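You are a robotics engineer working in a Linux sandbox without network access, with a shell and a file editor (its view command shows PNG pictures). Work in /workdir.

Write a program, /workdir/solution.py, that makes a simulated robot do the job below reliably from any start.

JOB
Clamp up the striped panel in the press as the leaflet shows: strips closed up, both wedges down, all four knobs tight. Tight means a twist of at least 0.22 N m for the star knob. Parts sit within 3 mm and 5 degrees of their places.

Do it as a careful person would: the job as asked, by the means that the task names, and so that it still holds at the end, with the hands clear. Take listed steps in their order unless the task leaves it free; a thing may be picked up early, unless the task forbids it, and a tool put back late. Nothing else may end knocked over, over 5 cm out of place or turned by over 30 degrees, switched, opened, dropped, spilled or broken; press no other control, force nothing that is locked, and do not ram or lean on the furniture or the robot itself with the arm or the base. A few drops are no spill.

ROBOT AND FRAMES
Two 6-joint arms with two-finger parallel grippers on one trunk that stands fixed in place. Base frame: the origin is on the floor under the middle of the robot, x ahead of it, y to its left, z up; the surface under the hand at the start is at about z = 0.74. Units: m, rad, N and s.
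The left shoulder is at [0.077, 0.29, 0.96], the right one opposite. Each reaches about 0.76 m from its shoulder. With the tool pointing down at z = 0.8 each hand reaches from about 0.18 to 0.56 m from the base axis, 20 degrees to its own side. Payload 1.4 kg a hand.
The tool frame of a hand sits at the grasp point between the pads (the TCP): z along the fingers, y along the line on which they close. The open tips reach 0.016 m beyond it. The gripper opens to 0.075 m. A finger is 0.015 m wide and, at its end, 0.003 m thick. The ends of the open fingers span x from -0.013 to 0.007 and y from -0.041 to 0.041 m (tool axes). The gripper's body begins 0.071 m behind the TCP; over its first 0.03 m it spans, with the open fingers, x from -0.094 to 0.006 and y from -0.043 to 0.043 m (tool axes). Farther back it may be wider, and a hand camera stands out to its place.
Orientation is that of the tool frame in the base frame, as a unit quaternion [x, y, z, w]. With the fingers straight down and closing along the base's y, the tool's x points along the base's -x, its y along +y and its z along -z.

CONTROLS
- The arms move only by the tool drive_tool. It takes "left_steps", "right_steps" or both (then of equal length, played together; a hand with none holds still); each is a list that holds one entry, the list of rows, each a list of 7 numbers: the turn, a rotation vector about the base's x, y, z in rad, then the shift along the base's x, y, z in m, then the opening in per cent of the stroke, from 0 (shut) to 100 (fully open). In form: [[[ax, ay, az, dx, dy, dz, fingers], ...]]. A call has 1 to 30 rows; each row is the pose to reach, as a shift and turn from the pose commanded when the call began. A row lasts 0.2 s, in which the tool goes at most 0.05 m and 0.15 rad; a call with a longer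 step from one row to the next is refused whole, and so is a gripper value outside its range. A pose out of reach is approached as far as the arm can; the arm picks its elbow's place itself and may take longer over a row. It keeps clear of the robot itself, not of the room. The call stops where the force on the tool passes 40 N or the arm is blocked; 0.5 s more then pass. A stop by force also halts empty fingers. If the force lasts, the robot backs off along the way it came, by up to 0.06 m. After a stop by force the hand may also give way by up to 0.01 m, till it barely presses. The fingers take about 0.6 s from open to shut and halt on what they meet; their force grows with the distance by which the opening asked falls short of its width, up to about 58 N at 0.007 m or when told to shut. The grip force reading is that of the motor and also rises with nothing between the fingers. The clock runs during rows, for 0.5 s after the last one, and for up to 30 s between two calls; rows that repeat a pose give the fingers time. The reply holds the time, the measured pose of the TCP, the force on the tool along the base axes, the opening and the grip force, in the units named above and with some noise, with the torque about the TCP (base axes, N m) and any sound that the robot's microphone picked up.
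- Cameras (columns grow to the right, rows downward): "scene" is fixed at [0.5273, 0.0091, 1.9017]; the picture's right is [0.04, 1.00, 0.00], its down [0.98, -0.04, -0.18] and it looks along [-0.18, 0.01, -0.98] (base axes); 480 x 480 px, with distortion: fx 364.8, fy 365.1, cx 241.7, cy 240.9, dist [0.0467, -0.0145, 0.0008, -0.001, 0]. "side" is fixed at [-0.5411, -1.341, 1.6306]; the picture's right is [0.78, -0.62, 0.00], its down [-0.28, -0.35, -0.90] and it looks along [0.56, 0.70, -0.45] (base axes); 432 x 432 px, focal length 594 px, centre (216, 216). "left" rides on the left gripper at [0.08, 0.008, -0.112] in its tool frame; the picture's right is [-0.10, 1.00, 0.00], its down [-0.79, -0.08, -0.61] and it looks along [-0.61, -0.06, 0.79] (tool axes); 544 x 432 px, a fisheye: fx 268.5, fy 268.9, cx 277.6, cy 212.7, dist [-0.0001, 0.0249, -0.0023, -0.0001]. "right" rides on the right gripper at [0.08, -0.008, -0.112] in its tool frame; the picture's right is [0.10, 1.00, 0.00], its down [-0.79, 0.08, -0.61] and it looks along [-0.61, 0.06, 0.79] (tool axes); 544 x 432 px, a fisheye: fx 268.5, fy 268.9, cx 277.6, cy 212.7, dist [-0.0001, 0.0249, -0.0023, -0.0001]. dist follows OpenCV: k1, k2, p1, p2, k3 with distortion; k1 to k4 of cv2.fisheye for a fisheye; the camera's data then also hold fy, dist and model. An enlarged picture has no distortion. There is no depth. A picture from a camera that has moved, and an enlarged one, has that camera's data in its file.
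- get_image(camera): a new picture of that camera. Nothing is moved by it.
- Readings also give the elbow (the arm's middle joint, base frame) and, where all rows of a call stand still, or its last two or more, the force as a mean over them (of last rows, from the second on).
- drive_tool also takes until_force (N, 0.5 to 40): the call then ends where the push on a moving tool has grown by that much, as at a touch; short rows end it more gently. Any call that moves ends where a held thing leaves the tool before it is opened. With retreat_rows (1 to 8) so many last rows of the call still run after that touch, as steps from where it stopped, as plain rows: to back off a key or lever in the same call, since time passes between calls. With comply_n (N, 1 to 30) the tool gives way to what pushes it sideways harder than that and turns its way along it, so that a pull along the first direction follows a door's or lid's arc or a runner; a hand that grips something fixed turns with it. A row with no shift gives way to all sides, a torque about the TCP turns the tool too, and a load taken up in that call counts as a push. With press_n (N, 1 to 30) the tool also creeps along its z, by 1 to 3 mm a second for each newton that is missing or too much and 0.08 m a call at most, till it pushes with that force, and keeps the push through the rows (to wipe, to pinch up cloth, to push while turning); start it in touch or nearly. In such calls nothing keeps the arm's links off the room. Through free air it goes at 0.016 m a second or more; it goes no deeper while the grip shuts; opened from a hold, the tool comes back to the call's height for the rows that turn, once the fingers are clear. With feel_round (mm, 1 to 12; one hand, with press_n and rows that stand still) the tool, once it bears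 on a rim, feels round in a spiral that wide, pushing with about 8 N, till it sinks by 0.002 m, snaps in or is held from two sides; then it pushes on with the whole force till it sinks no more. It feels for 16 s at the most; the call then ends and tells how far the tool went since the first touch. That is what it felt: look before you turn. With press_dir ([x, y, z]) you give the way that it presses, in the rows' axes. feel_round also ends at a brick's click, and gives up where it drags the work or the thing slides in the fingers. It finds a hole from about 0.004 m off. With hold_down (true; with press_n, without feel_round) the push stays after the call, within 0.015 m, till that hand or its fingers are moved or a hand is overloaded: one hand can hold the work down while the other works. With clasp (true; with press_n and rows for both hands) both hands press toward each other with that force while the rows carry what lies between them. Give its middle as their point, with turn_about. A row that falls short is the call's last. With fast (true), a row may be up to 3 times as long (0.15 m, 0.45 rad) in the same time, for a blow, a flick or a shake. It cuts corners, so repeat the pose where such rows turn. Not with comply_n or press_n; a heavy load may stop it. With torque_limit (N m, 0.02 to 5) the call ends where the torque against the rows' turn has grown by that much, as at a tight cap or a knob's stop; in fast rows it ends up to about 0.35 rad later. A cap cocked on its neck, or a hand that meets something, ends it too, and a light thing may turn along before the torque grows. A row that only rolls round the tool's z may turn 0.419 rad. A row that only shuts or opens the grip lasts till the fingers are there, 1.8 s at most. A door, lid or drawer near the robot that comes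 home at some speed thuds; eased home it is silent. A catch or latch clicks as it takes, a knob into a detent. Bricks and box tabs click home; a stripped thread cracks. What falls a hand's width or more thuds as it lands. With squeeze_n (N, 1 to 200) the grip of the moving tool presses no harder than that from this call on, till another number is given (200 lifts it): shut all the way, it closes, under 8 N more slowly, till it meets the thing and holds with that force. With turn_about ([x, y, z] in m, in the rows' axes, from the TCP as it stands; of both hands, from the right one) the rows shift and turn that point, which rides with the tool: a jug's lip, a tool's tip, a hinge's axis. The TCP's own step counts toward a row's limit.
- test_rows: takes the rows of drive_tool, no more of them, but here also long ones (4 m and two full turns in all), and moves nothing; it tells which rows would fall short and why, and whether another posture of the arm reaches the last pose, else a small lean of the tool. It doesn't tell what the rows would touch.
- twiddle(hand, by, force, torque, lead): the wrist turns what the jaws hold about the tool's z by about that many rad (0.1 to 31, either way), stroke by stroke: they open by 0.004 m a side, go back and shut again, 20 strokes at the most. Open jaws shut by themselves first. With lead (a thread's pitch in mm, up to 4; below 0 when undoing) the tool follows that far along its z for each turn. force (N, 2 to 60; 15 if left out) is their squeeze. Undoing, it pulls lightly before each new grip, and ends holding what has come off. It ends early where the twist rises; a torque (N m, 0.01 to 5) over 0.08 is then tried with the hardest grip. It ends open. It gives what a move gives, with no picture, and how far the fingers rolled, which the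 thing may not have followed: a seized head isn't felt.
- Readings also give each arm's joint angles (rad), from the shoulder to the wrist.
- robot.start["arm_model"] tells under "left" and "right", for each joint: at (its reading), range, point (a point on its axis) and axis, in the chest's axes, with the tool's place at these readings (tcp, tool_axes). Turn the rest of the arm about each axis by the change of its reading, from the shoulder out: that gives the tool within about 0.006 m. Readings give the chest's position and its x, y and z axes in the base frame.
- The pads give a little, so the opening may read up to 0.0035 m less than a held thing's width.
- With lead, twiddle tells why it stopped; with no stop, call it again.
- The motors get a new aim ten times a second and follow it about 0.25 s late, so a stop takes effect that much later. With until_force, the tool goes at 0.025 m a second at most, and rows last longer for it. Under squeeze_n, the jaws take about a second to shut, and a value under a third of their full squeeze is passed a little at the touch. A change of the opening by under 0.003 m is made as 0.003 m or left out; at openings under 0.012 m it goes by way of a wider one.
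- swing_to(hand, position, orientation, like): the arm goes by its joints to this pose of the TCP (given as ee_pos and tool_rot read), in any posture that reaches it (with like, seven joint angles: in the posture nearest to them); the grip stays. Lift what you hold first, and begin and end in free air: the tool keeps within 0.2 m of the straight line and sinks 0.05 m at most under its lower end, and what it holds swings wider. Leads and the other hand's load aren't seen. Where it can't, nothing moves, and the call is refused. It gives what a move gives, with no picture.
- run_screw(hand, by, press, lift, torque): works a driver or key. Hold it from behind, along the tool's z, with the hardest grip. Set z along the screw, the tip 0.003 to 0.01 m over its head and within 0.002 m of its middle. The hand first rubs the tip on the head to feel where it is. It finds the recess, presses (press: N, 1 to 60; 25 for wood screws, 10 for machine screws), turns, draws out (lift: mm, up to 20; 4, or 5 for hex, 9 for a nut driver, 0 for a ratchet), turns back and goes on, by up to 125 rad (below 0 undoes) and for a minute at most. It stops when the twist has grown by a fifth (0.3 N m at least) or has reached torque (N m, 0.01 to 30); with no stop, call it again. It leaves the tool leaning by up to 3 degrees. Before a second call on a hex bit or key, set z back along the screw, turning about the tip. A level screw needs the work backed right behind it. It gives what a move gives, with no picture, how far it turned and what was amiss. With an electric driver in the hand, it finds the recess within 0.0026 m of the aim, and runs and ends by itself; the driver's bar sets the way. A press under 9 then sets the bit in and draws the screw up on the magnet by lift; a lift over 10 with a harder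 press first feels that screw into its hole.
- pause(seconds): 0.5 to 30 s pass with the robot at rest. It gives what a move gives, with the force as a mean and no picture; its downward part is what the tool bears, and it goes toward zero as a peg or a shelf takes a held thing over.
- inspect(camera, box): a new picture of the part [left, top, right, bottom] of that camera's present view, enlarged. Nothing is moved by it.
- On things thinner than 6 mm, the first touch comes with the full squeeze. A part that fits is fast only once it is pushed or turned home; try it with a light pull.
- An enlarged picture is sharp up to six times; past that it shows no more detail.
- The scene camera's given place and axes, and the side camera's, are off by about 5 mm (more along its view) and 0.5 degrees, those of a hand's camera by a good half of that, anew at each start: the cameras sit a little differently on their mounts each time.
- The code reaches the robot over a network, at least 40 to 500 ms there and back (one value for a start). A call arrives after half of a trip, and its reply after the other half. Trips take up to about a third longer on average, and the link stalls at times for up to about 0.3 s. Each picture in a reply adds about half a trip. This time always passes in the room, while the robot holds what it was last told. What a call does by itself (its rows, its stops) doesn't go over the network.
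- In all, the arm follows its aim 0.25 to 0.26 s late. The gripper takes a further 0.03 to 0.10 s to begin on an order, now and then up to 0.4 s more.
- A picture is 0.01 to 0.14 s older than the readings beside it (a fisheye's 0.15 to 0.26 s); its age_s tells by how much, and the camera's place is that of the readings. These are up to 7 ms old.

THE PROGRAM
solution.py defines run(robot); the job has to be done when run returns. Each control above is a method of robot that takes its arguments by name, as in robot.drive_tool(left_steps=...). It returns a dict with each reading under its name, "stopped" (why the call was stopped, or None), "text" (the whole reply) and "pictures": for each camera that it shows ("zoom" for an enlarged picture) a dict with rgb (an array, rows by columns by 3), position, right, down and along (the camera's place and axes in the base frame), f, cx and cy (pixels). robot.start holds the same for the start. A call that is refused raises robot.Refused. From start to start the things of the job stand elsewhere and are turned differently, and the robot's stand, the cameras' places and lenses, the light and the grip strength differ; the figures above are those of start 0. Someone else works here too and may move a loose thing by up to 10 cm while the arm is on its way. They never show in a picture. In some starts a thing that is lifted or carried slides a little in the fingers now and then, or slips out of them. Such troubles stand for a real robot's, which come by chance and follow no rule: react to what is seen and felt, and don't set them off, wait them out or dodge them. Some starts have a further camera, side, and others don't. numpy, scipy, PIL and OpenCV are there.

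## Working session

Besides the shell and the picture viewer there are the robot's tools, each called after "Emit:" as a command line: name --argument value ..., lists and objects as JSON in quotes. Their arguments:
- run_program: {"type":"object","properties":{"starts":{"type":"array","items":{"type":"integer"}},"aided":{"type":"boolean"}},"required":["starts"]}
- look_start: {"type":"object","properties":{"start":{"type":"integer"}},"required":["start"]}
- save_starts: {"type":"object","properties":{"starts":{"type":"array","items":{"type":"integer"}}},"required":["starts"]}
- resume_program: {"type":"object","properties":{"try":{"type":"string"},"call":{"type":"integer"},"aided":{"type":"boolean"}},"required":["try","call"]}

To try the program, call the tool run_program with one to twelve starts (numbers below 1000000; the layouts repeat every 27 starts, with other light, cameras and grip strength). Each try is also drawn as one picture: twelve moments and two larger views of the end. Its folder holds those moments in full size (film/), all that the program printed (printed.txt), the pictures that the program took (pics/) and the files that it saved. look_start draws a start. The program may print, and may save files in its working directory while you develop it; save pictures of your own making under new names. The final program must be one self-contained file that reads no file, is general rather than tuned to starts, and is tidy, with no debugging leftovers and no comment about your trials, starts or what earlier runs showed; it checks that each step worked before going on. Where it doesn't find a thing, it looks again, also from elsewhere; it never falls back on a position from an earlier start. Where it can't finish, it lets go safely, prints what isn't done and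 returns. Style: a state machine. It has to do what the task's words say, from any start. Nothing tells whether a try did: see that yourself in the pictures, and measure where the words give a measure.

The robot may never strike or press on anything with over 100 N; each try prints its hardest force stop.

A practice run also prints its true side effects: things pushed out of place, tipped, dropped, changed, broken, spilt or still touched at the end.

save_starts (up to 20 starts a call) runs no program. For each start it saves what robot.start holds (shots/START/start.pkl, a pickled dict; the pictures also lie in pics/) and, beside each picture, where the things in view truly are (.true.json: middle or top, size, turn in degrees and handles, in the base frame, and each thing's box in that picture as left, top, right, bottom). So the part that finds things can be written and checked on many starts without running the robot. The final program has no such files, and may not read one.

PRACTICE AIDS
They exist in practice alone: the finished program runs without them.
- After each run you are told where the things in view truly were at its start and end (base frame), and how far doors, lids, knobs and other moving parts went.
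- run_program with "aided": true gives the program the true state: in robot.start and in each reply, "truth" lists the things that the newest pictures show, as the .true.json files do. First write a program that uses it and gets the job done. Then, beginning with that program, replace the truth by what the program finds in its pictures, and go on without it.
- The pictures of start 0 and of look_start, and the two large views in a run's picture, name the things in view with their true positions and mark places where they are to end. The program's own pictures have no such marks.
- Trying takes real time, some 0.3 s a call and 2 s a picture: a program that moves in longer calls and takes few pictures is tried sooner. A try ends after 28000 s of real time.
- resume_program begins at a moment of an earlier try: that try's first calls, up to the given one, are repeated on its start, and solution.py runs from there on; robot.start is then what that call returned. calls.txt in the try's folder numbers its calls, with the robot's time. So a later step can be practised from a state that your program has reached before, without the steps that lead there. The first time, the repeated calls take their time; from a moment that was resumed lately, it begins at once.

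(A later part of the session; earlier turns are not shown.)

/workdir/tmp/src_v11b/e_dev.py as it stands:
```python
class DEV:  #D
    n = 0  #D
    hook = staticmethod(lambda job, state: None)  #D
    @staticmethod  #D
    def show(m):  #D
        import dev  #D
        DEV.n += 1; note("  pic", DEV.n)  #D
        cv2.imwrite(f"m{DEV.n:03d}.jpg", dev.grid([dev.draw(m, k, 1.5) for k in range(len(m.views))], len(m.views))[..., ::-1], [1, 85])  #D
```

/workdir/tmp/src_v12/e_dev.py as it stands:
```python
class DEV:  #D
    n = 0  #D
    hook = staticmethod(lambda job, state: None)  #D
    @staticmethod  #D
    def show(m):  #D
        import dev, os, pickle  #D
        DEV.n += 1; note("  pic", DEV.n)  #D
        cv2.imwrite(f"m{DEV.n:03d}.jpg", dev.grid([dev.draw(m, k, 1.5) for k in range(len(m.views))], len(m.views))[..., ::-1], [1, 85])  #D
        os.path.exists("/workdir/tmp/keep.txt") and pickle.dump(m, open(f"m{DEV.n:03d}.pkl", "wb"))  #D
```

```bash
cd /workdir; cat tmp/halt.txt; ls tmp/keep.txt; wc -l src/*.py; cat src/h_job.py
```

```text
SET_BAR
tmp/keep.txt
   338 src/a_base.py
    68 src/b_kin.py
   206 src/c_fit.py
   265 src/d_hand.py
     9 src/e_dev.py
   301 src/e_survey.py
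   682 src/f_cell.py
   392 src/h_job.py
   171 src/k_run.py
  2432 total


# ---------------------------------------------------------------- the steps of the job

# From the fence toward the robot: each strip's kind, the width of its top and its turn (a wide ash has its groove at -y).
PANEL = [("wide ash", 0.036, -1), ("narrow walnut", 0.020, -1), ("narrow ash", 0.026, -1), ("wide walnut", 0.028, -1),
         ("narrow ash", 0.026, -1), ("narrow walnut", 0.020, -1), ("wide ash", 0.036, 1)]
STRIP_X = FENCE_X - np.cumsum([width for _, width, _ in PANEL]) + [width / 2 for _, width, _ in PANEL]
PANEL_END_X = FENCE_X - sum(width for _, width, _ in PANEL)
# How far short of its place each strip is left until the wedges go in, and by how much more it may be.
SHORT = [(0.008, 0.004)] * 4 + [(0.007, 0.002), (0.005, 0.0012), (0.0032, 0.0006)]
WEDGE_X, WEDGE_DOWN, WEDGE_SLOPE, WEDGE_PLAY, WEDGE_OPEN = -0.0986, 0.0243, 0.007 / 0.045, 0.0007, 0.044
BLOCK_X, BLOCK_TOP = -0.1085, 0.047
THREAD_START, LEAD = 0.0772, 0.00125 / (2 * np.pi)
KNOB_GRIP, KNOB_OPEN, TURN_STEP = np.array([0, 0, 0.0155]), 0.052, 0.125
FREE_RUN, TIGHT = 34.0, 0.37


class Press(Cell):
    """The things that can be done at the press, each checked through a hand's camera."""

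    def __init__(self, robot):
        super().__init__(robot)
        self.placed = []

    def spare(self, kind):
        """The parts of that kind that may be used next: one that was left lying in the press goes before all others."""
        things = [thing for thing in self.things if thing.kind == kind and thing not in self.placed]
        return [thing for thing in things if thing.off_bench] or things

    def in_press(self, kind):
        return [thing for thing in self.placed if thing.kind.endswith(kind)]

    @staticmethod
    def sits(thing, goal, shift, turn):
        """Whether the thing's top lies that near to where it belongs, along and about the goal's axes."""
        top = Pose(thing.shape.high[2] * Z)
        off = top.twist_to(goal.inv @ thing.pose @ top)
        note("SITS", thing.kind, np.round(off * 1e3, 1).tolist())  #D
        return np.all(np.abs(off) <= np.r_[shift, turn])

    def accept(self, thing, goal, shift, turn):
        if not self.sits(thing, goal, shift, turn):
            raise Trouble(f"the {thing.kind} does not sit right")
        self.placed.append(thing)

    def calibrate(self, hand):
        """Find the fingers in the camera's picture, then look at the press from three sides."""
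        hand.find_fingers()
        for heading, lean, x, y in ((-0.5, 0.3, -0.03, 0.06), (0.3, 0.6, 0.0, 0.0), (-1.4, 0.45, -0.07, 0.05)):
            pose = pad_pose(self.press.pose((x, y * hand.side, 0.16)), heading * hand.side, lean)
            if hand.solve(pose) is not None:
                self.travel(hand, pose)
                self.look(hand)

    def misplaced(self):
        """Look over the finished work from both sides, and name the parts that are off their places."""
        press, off = self.press.pose, set()
        for hand in self.handiest():
            stands = (pad_pose(press((x, 0.07 * hand.side, 0.13)), -0.5 * hand.side, lean) for x in (-0.06, -0.09) for lean in (0.45, 0.3, 0.6))
            tool = next((tool for tool in stands if self.reaches(hand, tool)), None)
            if tool is None:
                continue
            self.travel(hand, tool)
            wedge = self.in_press("wedge")[hand.side > 0]
            with suppress(Trouble):
                self.sight_wedge(hand, wedge, 0.002)
            if not self.sits(wedge, self.wedge_place(hand.side), [0.003, 0.003, 0.004], [0.09] * 3):
                off.add(wedge.kind)
            off |= {thing.kind for thing, item in self.look(hand)[1].items() if thing in self.placed and item.seen > 50 and item.agree < 0.3}
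        return sorted(off)

    # ---- strips

    def lay_strip(self, k):
        """Lay the strip on the runners, short of its place: its near end goes in first, against the side rail."""
        kind, _, way = PANEL[k]
        x = min(STRIP_X[k] - (0.017 if k == len(PANEL) - 1 else 0.025), -0.04)
        hand, goal = self.fetch(self.spare(kind), self.press.pose @ Pose.flat(x, 0, RUNNER_TOP, way * np.pi / 2))
        strip = hand.held
        near = unit(((goal @ hand.grasp.inv).R[:, 0]) * [1, 1, 0])
        dipped = goal.nudged(np.r_[0.002 * Z, 0.07 * np.cross(Z, near)], goal.p + 0.068 * near)
        above = dipped.shifted(0.022 * Z - 0.004 * near)
        for push in (0.003, 0.005, 0.007):
            self.hover(hand, above)
            poses = [dipped.shifted(-0.004 * near), dipped.shifted(push * near), dipped.shifted(push * near), goal.shifted(push * near)]
            hand.move(*[pose @ hand.grasp.inv for pose in poses], step=0.004, learn=0)
            if (hand.tool @ hand.grasp).p[2] < goal.p[2] + 0.008:
                break
            note("RELAY")  #D
            hand.move(above @ hand.grasp.inv, learn=0)
        else:
            raise Trouble("a strip does not go down between the rails")
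        self.release(hand, 0.006)
        strip.pose = goal
        self.rise(hand, 0.04)
        self.measure(hand, strip, lying(0.002, 0.01))
        self.accept(strip, goal, [0.008, 0.01, 0.003], [0.12, 0.03, 0.08])

    def get_behind(self, k):
        """Bring both fingertips over the runners behind the strip; gives the hand, its pose there and with the strip home."""
        strip, press = self.placed[k], self.press.pose
        point = np.array([STRIP_X[k] - PANEL[k][1] / 2 - 0.012, 0, RUNNER_TOP + 0.0135])
        stands = ((hand, press @ pad_pose(point, 0, lean)) for lean in (0.35, 0.5, 0.62) for hand in self.handiest())
        hand, home = next(((hand, home) for hand, home in stands if self.reaches(hand, home.shifted(0.01 * X))), (None, None))
        if hand is None:
            raise Trouble("no hand reaches the fence")
        back = STRIP_X[k] - strip.shape.high[1] - press.inv(strip.pose(strip.shape.corners))[:, 0].min()
        start = home.shifted(-(max(back, 0) + 0.008) * press.R[:, 0])
        hand.opening = 0.05
        self.travel(hand, start.shifted(0.03 * Z))
        return hand, start, home

    def strip_place(self, k, short=0.0):
        press = self.press.pose
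        return press @ Pose.flat(STRIP_X[k] - short, 0, RUNNER_TOP, np.sign(wrap(self.placed[k].pose.yaw - press.yaw)) * np.pi / 2)

    def sight_strips(self, hand, k, short):
        """Measure the strip, which should lie about that far short of its place and have pushed on those ahead."""
        for j, strip in enumerate(self.placed[:k + 1]):
            strip.pose = self.strip_place(j, short if j == k else min(short, self.slack(j).mean()))
        self.measure(hand, strip, lying(0.003, 0.01))
        note("strip", k, "short", short * 1e3, "slack", self.slack(k) * 1e3, np.array([self.slack(j).mean() for j in range(k)]) * 1e3)  #D
        return self.slack(k)

    def close_strip(self, k):
        """Push the strip onto those ahead in short strokes; the panel's last way to the fence is left to the wedges."""
        hand, start, home = self.get_behind(k)
        self.measure(hand, self.placed[k], loose(0.0015, [0.02, 0.015, 0.01]))
        if not self.sits(self.placed[k], self.strip_place(k, self.slack(k).mean()), [0.004, 0.003, 0.0035], [0.15, 0.025, 0.08]):
            return False
        hand.move(start)
        ahead, (short, leeway) = self.press.pose.R[:, 0], SHORT[k]
        aim, drag = home.shifted(-(short + 0.0035) * ahead), 0.2 * sum(strip.weight for strip in self.placed[:k])
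        for _ in range(16):
            hand.move(aim, step=0.006, force=np.r_[drag * ahead, 0, 0, 0], learn=0)
            felt = max((home.p - hand.tool.p) @ ahead, 0)
            hand.move(aim.shifted(-0.012 * ahead), step=0.012, learn=0)
            right, left = self.sight_strips(hand, k, felt)
            if max(right, left) < short + leeway:
                break
            skew_by = np.clip((right - left) / (2 * SLOT_Y), -0.015, 0.015)
            aim = aim.nudged(0.8 * np.r_[np.clip((right + left) / 2 - short, 0, leeway + 0.0007) * ahead, skew_by * Z], aim(PAD))
        self.rise(hand, 0.04)
        return self.sight_strips(hand, k, (right + left) / 2).max() < short + leeway + 0.001

    def slack(self, k):
        """How far the strip lies short of its place, at the right and at the left wedge."""
        ends = self.press.pose.inv(self.placed[k].pose(np.outer([-1, 1], SLOT_Y * X)))
        return STRIP_X[k] - ends[np.argsort(ends[:, 1]), 0]

    # ---- wedges

    def wedge_place(self, side, above=0.0):
        """A wedge's pose against its block, that far above its place."""
        return self.press.pose @ Pose((WEDGE_X - WEDGE_SLOPE * above, side * SLOT_Y, WEDGE_DOWN + above))

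    def wedge_height(self, wedge):
        return wedge.pose(wedge.shape.high * Z)[2] - wedge.shape.high[2] - BENCH - WEDGE_DOWN

    def sight_wedge(self, hand, wedge, doubt):
        """Measure how far the wedge stands above its place."""
        spread = loose([0.0002, 0.001, doubt], [0.015, 0.003, 0.004])
        spread[:3, 2] -= WEDGE_SLOPE * doubt * self.press.pose.R[:, 0]
        self.measure(hand, wedge, spread, hand.box_round(wedge.middle, 180))
        note("  WT", self.wedge_height(wedge) * 1e3, [round(t["centre"][2] * 1e3 - 785.5, 1) for t in self.robot.last.get("truth", []) if "wedge" in t["name"] and abs(t["centre"][1] - wedge.pose.p[1]) < 0.04 and t["centre"][2] > 0.77], self.wedge_place(1, self.wedge_height(wedge)).twist_to(wedge.pose)[[0, 3, 4, 5]] * 1e3)  #D
        return self.wedge_height(wedge)

    def set_wedge(self, side):
        """Hang the wedge's thin end into its slot and lower it along the block: if it fell, it would drive itself too deep."""
        def slack():
            return np.clip(self.slack(len(PANEL) - 1)[int(side > 0)], 0.0015, 0.0036)

        hand, _ = self.fetch(self.spare("wedge"), self.wedge_place(side, 0.005))
        wedge = hand.held
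        entry = self.press.pose @ Pose(((BLOCK_X + PANEL_END_X - slack()) / 2 - 0.0035, side * SLOT_Y, PANEL_TOP + 0.004))
        self.hover(hand, entry.shifted(0.012 * Z), CLOSE)
        drift = np.zeros(3)
        for attempt in range(10):
            aim = entry.shifted(-drift)
            if attempt:
                hand.move(aim.shifted(0.012 * Z) @ hand.grasp.inv, step=0.006, learn=0)
            hand.move(aim @ hand.grasp.inv, step=0.004, learn=0)
            self.look(hand, zoom=CLOSE)
            miss = ((hand.tool @ hand.grasp).p - entry.p) * [1, 1, 0]
            drift += 0.6 * miss
            note("  wedge miss", miss * 1e3, (hand.tool @ hand.grasp).twist_to(entry)[2:] * 1e3, "SLACK", self.slack(6) * 1e3)  #D
            if np.abs(miss).max() < 0.0008 + 0.0002 * attempt:
                aim = aim.shifted(-0.014 * Z)
                hand.move(aim @ hand.grasp.inv, step=0.004, learn=0)
                self.look(hand, zoom=CLOSE)
                note("  wedge in", self.press.pose.inv((hand.tool @ hand.grasp).p) * 1e3, "SLACK", self.slack(6) * 1e3)  #D
                if (hand.tool @ hand.grasp).p[2] < BENCH + BLOCK_TOP - 0.003:
                    break
        else:
            raise Trouble("a wedge does not enter its slot")
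        seat = self.wedge_place(side, (slack() - WEDGE_PLAY) / WEDGE_SLOPE)
        for _ in range(3):
            above = (hand.tool @ hand.grasp).p[2] - seat.p[2]
            if above > DEV.UP + 0.0015:
                hand.carry_on((DEV.UP - above) * Z)
                note("  wedge on", above * 1e3, (seat.inv @ hand.tool @ hand.grasp).p * 1e3)  #D
        note("  wedge low", (seat.inv @ hand.tool @ hand.grasp).p * 1e3, "SLACK", self.slack(6) * 1e3, "seat", (seat.p[2] - BENCH - WEDGE_DOWN) * 1e3, "turn", seat.twist_to(hand.tool @ hand.grasp)[3:] * 1e3)  #D
        self.release(hand, 0.008)
        wedge.pose, wedge.settled = seat, True
        for attempt in range(4):
            self.rise(hand, 0.025)
            place = self.wedge_place(side, self.sight_wedge(hand, wedge, 0.004))
            note("  wedge stands", self.wedge_height(wedge) * 1e3, "SLACK", self.slack(6) * 1e3)  #D
            if self.sits(wedge, place, [0.003, 0.0015, 0.003], [0.055, 0.1, 0.06]) or attempt == 3:
                break
            hand = self.straighten(wedge, place)
            wedge.pose = place
        self.accept(wedge, place, [0.003, 0.003, 0.003], [0.08, 0.1, 0.08])

    def straighten(self, wedge, place):
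        """Shut the fingers on a loose wedge's flanks, which brings it into line with them, and let go; gives the hand."""
        stands = ((hand, place @ pad_pose(0.042 * Z, 0, lean)) for hand in self.handiest() for lean in LEANS[:6])
        hand, tool = next(((hand, tool) for hand, tool in stands
                           if self.reaches(hand, tool) and self.clearance(tool, WEDGE_OPEN, ignore=[wedge]) > 0.001), (None, None))
        if hand is None:
            raise Trouble("no hand can straighten a wedge")
        hand.opening = WEDGE_OPEN
        self.travel(hand, tool.shifted(0.022 * Z))
        self.look(hand)
        hand.move(tool.shifted(0.008 * Z))
        hand.arrive(tool, tool.shifted(0.008 * Z))
        hand.set_opening(0)
        hand.set_opening(WEDGE_OPEN)
        return hand

    def tap_wedge(self, wedge, height):
        """Tap the wedge down with the fingertips, a little deeper each time, until it stands no higher than that."""
        top = wedge.pose((0.001, 0, 0.045))
        poses = [Pose(top, tool_axes(heading, lean)) @ Pose((0, 0, -0.0155)) for lean in (0.45, 0.3, 0.15, 0) for heading in (0, -0.4, 0.4)]
        hand, tool = next(((hand, tool) for tool in poses for hand in self.handiest()
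                           if self.reaches(hand, tool) and hand.can_push(tool, np.r_[-15 * Z, 0, 0, 0])), (None, None))
        if hand is None:
            raise Trouble("no hand can tap a wedge")
        hand.opening = 0.016
        self.travel(hand, tool.shifted(0.016 * Z))
        first = now = self.sight_wedge(hand, wedge, 0.003)
        depth = -0.001
        while now > height:
            if depth > first - now + 0.04:
                raise Trouble("a wedge does not go down")
            hand.move(tool.shifted(-depth * Z), tool.shifted(-depth * Z), tool.shifted((0.016 + now - first) * Z), step=0.008, learn=0)
            before, now = now, self.sight_wedge(hand, wedge, 0.0015)
            note("  tap", depth * 1e3, "->", now * 1e3, self.press.pose.inv(wedge.pose.p)[:2] * 1e3)  #D
            depth += np.clip(0.3 * now, 0.0007, 0.002) * (1 if before - now < 0.002 else 0.5)
        self.rise(hand, 0.02)

    def settle_panel(self):
        """With the wedges down, the strips lie at their places for good."""
        for k, strip in enumerate(self.placed[:len(PANEL)]):
            strip.pose, strip.settled = self.strip_place(k, 0.0007), True

    # ---- bars and knobs

    def slip_over_studs(self, hand, on_top, holes):
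        """Lower the held thing's holes over the studs; if it stays on top, lift it and try a little to one side."""
        def sunk():
            return (on_top(holes) - (hand.tool @ hand.grasp)(holes))[:, 2].min()

        self.hover(hand, on_top.shifted(0.012 * Z), CLOSE)
        drift = np.zeros(3)
        for attempt in range(16):
            wanted = on_top.shifted(min(attempt // 2, 5) * 0.0002 * RANDOM.normal(size=3) * [1, 1, 0])
            aim = wanted.shifted(-drift)
            hand.move(*[aim.shifted(h * Z) @ hand.grasp.inv for h in (0.004, -0.009)], step=0.003, learn=0)
            drift += 0.35 * ((hand.tool @ hand.grasp).p - wanted.p) * [1, 1, 0]
            note("  sunk", sunk() * 1e3, hand.force)  #D
            if sunk() > 0.0035:
                self.look(hand, zoom=CLOSE)
                note("  seen", sunk() * 1e3)  #D
                if sunk() > 0.004:
                    return
            hand.move(aim.shifted(0.012 * Z) @ hand.grasp.inv, step=0.004, learn=0)
            self.look(hand, zoom=CLOSE)
        raise Trouble(f"the {hand.held.kind} does not go over the stud")

    def set_bar(self, side):
        hand, goal = self.fetch(self.spare("bar"), self.press.pose @ Pose.flat(0, side * STUD_Y, PANEL_TOP))
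        bar = hand.held
        self.slip_over_studs(hand, goal.shifted((STUD_TOP - PANEL_TOP) * Z), np.outer([-1, 1], STUD_X * X))
        hand.move(goal.shifted(0.003 * Z) @ hand.grasp.inv, step=0.004, learn=0)
        self.release(hand, 0.008)
        bar.pose = goal
        self.rise(hand, 0.04)
        self.measure(hand, bar, loose([0.001, 0.001, 0.003], [0.02, 0.02, 0.005]))
        self.accept(bar, goal, [0.004, 0.003, 0.005], [0.1, 0.04, 0.03])
        bar.pose, bar.settled = goal, True

    def start_knob(self, stud):
        hand, goal = self.fetch(self.spare("knob"), self.press.pose @ Pose(stud + THREAD_START * Z))
        knob = hand.held
        self.slip_over_studs(hand, goal.shifted((STUD_TOP - THREAD_START) * Z), np.zeros((1, 3)))
        hand.follow([hand.q], learn=0)
        self.release(hand, 0.012)
        knob.pose = Pose.flat(*goal.p, knob.pose.yaw)
        self.rise(hand, 0.03)
        self.measure(hand, knob, loose([0.0007, 0.0007, 0.002], [0.02, 0.02, 0.3]), CLOSE)
        self.accept(knob, Pose.flat(*goal.p, knob.pose.yaw), [0.003, 0.003, 0.0035], [0.12, 0.12, 1])
        knob.pose, knob.stud, knob.settled = Pose.flat(*goal.p, knob.pose.yaw), goal.p, True

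    def widest_stroke(self, knob):
        """The hand, its lean and its longest clockwise run of headings round the knob."""
        point = np.r_[knob.stud[:2], BENCH + BAR_TOP] + KNOB_GRIP

        def elbow(hand, tool):
            """The elbow's bend at that pose, or 0 where the hand does not fit."""
            q = hand.solve(tool, 0.03)
            fits = (q is not None and hand.solve(tool.shifted(0.02 * Z), 0.02) is not None and hand.trunk_gap(q) > 0.008
                    and self.clearance(tool, KNOB_OPEN, ignore=[knob], beyond=0.006) > 0.004)
            return q[2] if fits else 0

        options = []
        for hand in self.hands:
            headings = bearing(hand.side, point) + np.arange(15, -16, -1) * TURN_STEP
            for lean in LEANS:
                bends = np.array([elbow(hand, pad_pose(point, heading, lean)) for heading in headings])
                for least, worth in ((0.75, 1), (0.6, 0.65), (0.45, 0.3)):
                    ends = np.flatnonzero(np.diff(np.r_[0, bends > least, 0])).reshape(-1, 2)
                    worth *= (1 - 0.4 * abs(lean)) * (1 - 0.1 * hand.parked)
                    options += [((b - a - 1) * worth, hand, lean, headings[a:b]) for a, b in ends if b - a > 2]
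        if not options:
            raise Trouble("no hand can turn a knob")
        note("STROKES", [(round(o[0], 1), o[1].name, o[2], len(o[3])) for o in sorted(options, key=lambda o: -o[0])[:2]])  #D
        return max(options, key=lambda option: option[0])[1:]

    def sight_knob(self, hand, knob, tool):
        """Look at the knob from over the tool's pose; gives how much higher it stands than its turns have brought it."""
        counted = knob.pose = Pose.flat(*knob.stud[:2], max(knob.stud[2] - knob.turned * LEAD, BENCH + BAR_TOP), knob.pose.yaw)
        for height in (0.02, 0.035):
            self.travel(hand, self.raised(hand, tool, height) or tool.shifted(0.02 * Z))
            if self.look(hand, {knob: np.diag([0, 0, 0.0015, 0, 0, 0.3])[:, [2, 5]]}, CLOSE)[1][knob].found:
                break
        behind = knob.pose.p[2] - counted.p[2]
        note("knob turned", knob.turned, "seen higher by", behind * 1e3, height)  #D
        knob.pose = Pose.flat(*counted.p, knob.pose.yaw)
        return behind

    def twist_knob(self, hand, knob, tools):
        """Turn the gripped knob through the tool's poses and give the twist, in N m, that is felt at the end."""
        path, before = [hand.solve(tool, -0.04) for tool in tools], hand.tool
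        try:
            hand.follow(path + path[-1:] * 3, force=np.r_[-2 * Z, 0, 0, 0], ramp=min(len(path), 2), learn=0)
        finally:
            turned = -np.unwrap([0] + [before.twist_to(tool)[5] for tool in tools[:-1] + [hand.tool]])[-1]
            knob.turned, knob.pose = knob.turned + turned, knob.pose.nudged(np.r_[0, 0, 0, 0, 0, -turned])
            knob.pose.p[2] = max(knob.stud[2] - knob.turned * LEAD, BENCH + BAR_TOP)
        return (hand.moment + np.cross(hand.tool.p - knob.pose.p, hand.force))[2]

    def screw(self, knob, until=np.inf):
        """Turn the knob in strokes until it has made that many rad or is tight; small steps near its seat."""
        hand, lean, headings = self.widest_stroke(knob)

        def tools(headings):
            return [pad_pose(knob.pose(KNOB_GRIP), heading, lean) for heading in headings]

        def swing(first, last):
            run = headings[min(first, last):max(first, last) + 1][::1 if last > first else -1]
            path = [hand.solve(tool, -0.04) for tool in tools(run)]
            hand.follow(path + path[-1:] * 3, learn=0)

        at, tight, hand.opening = len(headings) // 2, 0, KNOB_OPEN
        middle, = tools([headings[at]])
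        self.sight_knob(hand, knob, middle)
        hand.move(middle.shifted(0.008 * Z), step=0.005)
        hand.arrive(middle, middle.shifted(0.008 * Z))
        while knob.turned < min(until, 2 * FREE_RUN) and tight < 2:
            swing(at, 0)
            hand.set_opening(0)
            if abs(hand.width - KNOB_WIDTH + 0.0015) > 0.005:
                raise Trouble("the fingers missed a knob")
            at = 0
            while at + 1 < len(headings) and knob.turned < until and tight < 2:
                free = (FREE_RUN - knob.turned) / TURN_STEP if knob.twist < 0.15 else 0
                steps = int(max(free + 1, 3 if knob.twist < 0.15 else 2 if knob.twist < TIGHT else 1))
                felt = self.twist_knob(hand, knob, tools(headings[at + 1:at + 1 + steps]))
                if free > 0:
                    knob.drag.append(felt)
                at, knob.twist = min(at + steps, len(headings) - 1), felt - np.clip(np.median(knob.drag), 0, 0.15)
                tight = tight + 1 + (knob.twist >= 1.5 * TIGHT) if knob.twist >= TIGHT else 0
                note("  twist", round(knob.turned, 2), round(felt, 2), round(knob.twist, 2), hand.force)  #D
            hand.set_opening(KNOB_OPEN)
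        swing(at, len(headings) // 2)
        behind = self.sight_knob(hand, knob, tools([headings[len(headings) // 2]])[0])
        if behind > 0.003:
            knob.turned = max(knob.turned - behind / LEAD, 0)
            raise Trouble("a knob does not come down")
        return tight >= 2
```

```bash
cd /workdir; cat src/k_run.py; cat src/e_dev.py; cat final.sh; cat freeze.sh
```

```text
# ---------------------------------------------------------------- the state machine

class State(Enum):
    SURVEY = auto()
    CALIBRATE = auto()
    SEARCH = auto()
    LAY_STRIP = auto()
    CLOSE_STRIP = auto()
    SET_WEDGE = auto()
    DRIVE_WEDGES = auto()
    SET_BAR = auto()
    START_KNOB = auto()
    RUN_DOWN = auto()
    TIGHTEN = auto()
    CHECK = auto()
    RECOVER = auto()
    GIVE_UP = auto()
    END = auto()


STUDS = [np.array([e * STUD_X, s * STUD_Y, 0]) for e in (1, -1) for s in (-1, 1)]
ORDER = [kind for kind, _, _ in PANEL] + ["wedge"] * 2 + ["bar"] * 2 + ["knob"] * 4
# After so many troubles in a row the job is given up; after so many misses a part counts as lost.
PATIENCE, LOST = 10, 2


class Job(Press):
    def __init__(self, robot):
        super().__init__(robot)
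        self.uncalibrated, self.closed, self.driven, self.tight = list(self.hands), 0, False, []
        self.troubles, self.last_seen = [], {}

    def lacks(self, kind):
        """Whether no part of that kind is at hand, or one has been lost from sight and may lie in the way."""
        return not self.spare(kind) or kind in self.last_seen and sum(thing.kind == kind for thing in self.things) < COUNT[kind]

    def steps_left(self):
        """The states whose work is not yet done, in their order, each with what is lacking."""
        strips, knobs = len(self.in_press("ash") + self.in_press("walnut")), self.in_press("knob")
        steps = [(self.uncalibrated, State.CALIBRATE, "finding the hands"),
                 (self.closed < strips, State.CLOSE_STRIP, "closing up the strips"),
                 (len(knobs) < 4 and self.lacks(ORDER[len(self.placed)]), State.SEARCH, "finding the next part"),
                 (strips < len(PANEL), State.LAY_STRIP, "laying the strips"),
                 (len(self.in_press("wedge")) < 2, State.SET_WEDGE, "setting the wedges"),
                 (not self.driven, State.DRIVE_WEDGES, "pushing the wedges down"),
                 (len(self.in_press("bar")) < 2, State.SET_BAR, "laying the bars"),
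                 (len(knobs) < 4, State.START_KNOB, "putting on the knobs"),
                 (any(knob.turned < FREE_RUN and knob.twist < TIGHT for knob in knobs), State.RUN_DOWN, "running the knobs down"),
                 (len(self.tight) < 8, State.TIGHTEN, "tightening the knobs"),
                 (True, State.CHECK, "the last check")]
        return {state: work for due, state, work in steps if due}

    def on_survey(self):
        for hand in self.hands:
            if self.press is None:
                hand.park()
            self.retire(hand)
        if self.press is None:
            self.press = self.survey.find_press()
        else:
            self.survey.photograph(self.press)
        loose_before = [thing for thing in self.things if thing.weight and thing not in self.placed]
        self.survey.doubted += [thing.place for thing in loose_before if thing.misses or thing.examined]
        kept = self.placed + [thing for thing in loose_before if thing.off_bench and thing.misses < LOST]
        self.things = [self.press] + kept + self.survey.find_loose(self.press, kept)
        for thing in loose_before:
            thing.examined = False
            if all(other.kind != thing.kind or np.linalg.norm(other.place - thing.place) > 0.02 for other in self.things):
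                self.last_seen[thing.kind] = thing.place
        note("SURVEY", [(t.kind, round(getattr(t, "quality", 0), 1)) for t in self.things if t not in kept])  #D
        note("MISSING", [kind for kind in COUNT if sum(thing.kind == kind for thing in self.things) < COUNT[kind]], "TOPPLED" * any(t.weight and t.toppled for t in self.things))  #D

    def on_search(self):
        """Look again for the part that is needed next: from above, and then through the hands."""
        kind = ORDER[len(self.placed)]
        self.on_survey()
        if self.lacks(kind):
            self.search(kind, self.last_seen.pop(kind, self.press.pose.p))

    def on_calibrate(self):
        self.calibrate(self.uncalibrated[0])
        self.uncalibrated.pop(0)

    def on_lay_strip(self):
        self.lay_strip(self.closed)

    def on_close_strip(self):
        if not self.close_strip(self.closed):
            self.placed.pop()
            raise Trouble("a strip does not close up")
        self.closed += 1

    def on_set_wedge(self):
        self.set_wedge((-1, 1)[len(self.in_press("wedge"))])

    def on_drive_wedges(self):
        for height in (0.005, 0.0017):
            for wedge in self.in_press("wedge"):
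                if self.wedge_height(wedge) > height:
                    self.tap_wedge(wedge, height)
        self.settle_panel()
        self.driven = True

    def on_set_bar(self):
        self.set_bar((-1, 1)[len(self.in_press("bar"))])

    def on_start_knob(self):
        self.start_knob(STUDS[len(self.in_press("knob"))])

    def on_run_down(self):
        self.screw(next(knob for knob in self.in_press("knob")[::-1] if knob.turned < FREE_RUN and knob.twist < TIGHT), FREE_RUN)

    def on_tighten(self):
        """Go round the knobs twice, since each one shifts the load on its partner."""
        knob = self.in_press("knob")[len(self.tight) % 4]
        if not self.screw(knob):
            raise Trouble("a knob does not get tight")
        self.tight.append(knob)

    def on_check(self):
        off = self.misplaced()
        for hand in self.hands:
            self.retire(hand)
        twists = ", ".join(f"{knob.twist:.2f}" for knob in self.in_press("knob"))
        print("not done: out of place is a " + " and a ".join(off) if off else f"done: strips closed up, wedges down, knobs tight at {twists} N m")
        return State.END

    def let_go(self):
        """Put down what is still held, and free the fingers."""
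        for hand in self.hands:
            if hand.held and hand.width > EMPTY:
                self.rise(hand, BENCH + 0.12 - hand.tool.p[2])
                self.put_aside(hand)
            if hand.held:
                hand.held.pose, hand.held.misses, hand.held = hand.tool @ hand.grasp, LOST, None
            if hand.opening < hand.width:
                hand.set_opening(hand.width + 0.012)

    def on_recover(self):
        print(f"recovering: {self.troubles[-1]}")
        self.let_go()
        return State.SURVEY

    def on_give_up(self):
        print(f"not done: {', '.join(self.steps_left().values())} ({self.troubles[-1]})")
        self.let_go()
        for hand in self.hands:
            self.retire(hand)
        return State.END

    def run(self, state=State.SURVEY):
        while state is not State.END:
            note("STATE", state.name, getattr(self.robot, "n", 0), getattr(self.robot, "last", {}).get("clock"))  #D
            DEV.hook(self, state)  #D
            try:
                before, after = state, getattr(self, "on_" + state.name.lower())()
                state = after or next(iter(self.steps_left()))
                if before not in (State.SURVEY, State.SEARCH, State.RECOVER):
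                    self.troubles = []
            except Trouble as trouble:
                note("TROUBLE", trouble)  #D
                self.troubles.append(trouble)
                if state is State.GIVE_UP:
                    return
                state = State.RECOVER if len(self.troubles) < PATIENCE else State.GIVE_UP


def run(robot):
    Job(robot).run()
class DEV:  #D
    n, UP = 0, 0.003  #D
    hook = staticmethod(lambda job, state: None)  #D
    @staticmethod  #D
    def show(m):  #D
        import dev, os, pickle  #D
        DEV.n += 1; note("  pic", DEV.n)  #D
        cv2.imwrite(f"m{DEV.n:03d}.jpg", dev.grid([dev.draw(m, k, 1.5) for k in range(len(m.views))], len(m.views))[..., ::-1], [1, 85])  #D
        os.path.exists("/workdir/tmp/keep.txt") and pickle.dump(m, open(f"m{DEV.n:03d}.pkl", "wb"))  #D
#!/bin/bash
cd /workdir; python mkfinal.py && cp final.py solution.py
#!/bin/bash
cd /workdir; ./build.sh; cp core.py frozen/core.py; cp tmp/main_dev.py solution.py
```

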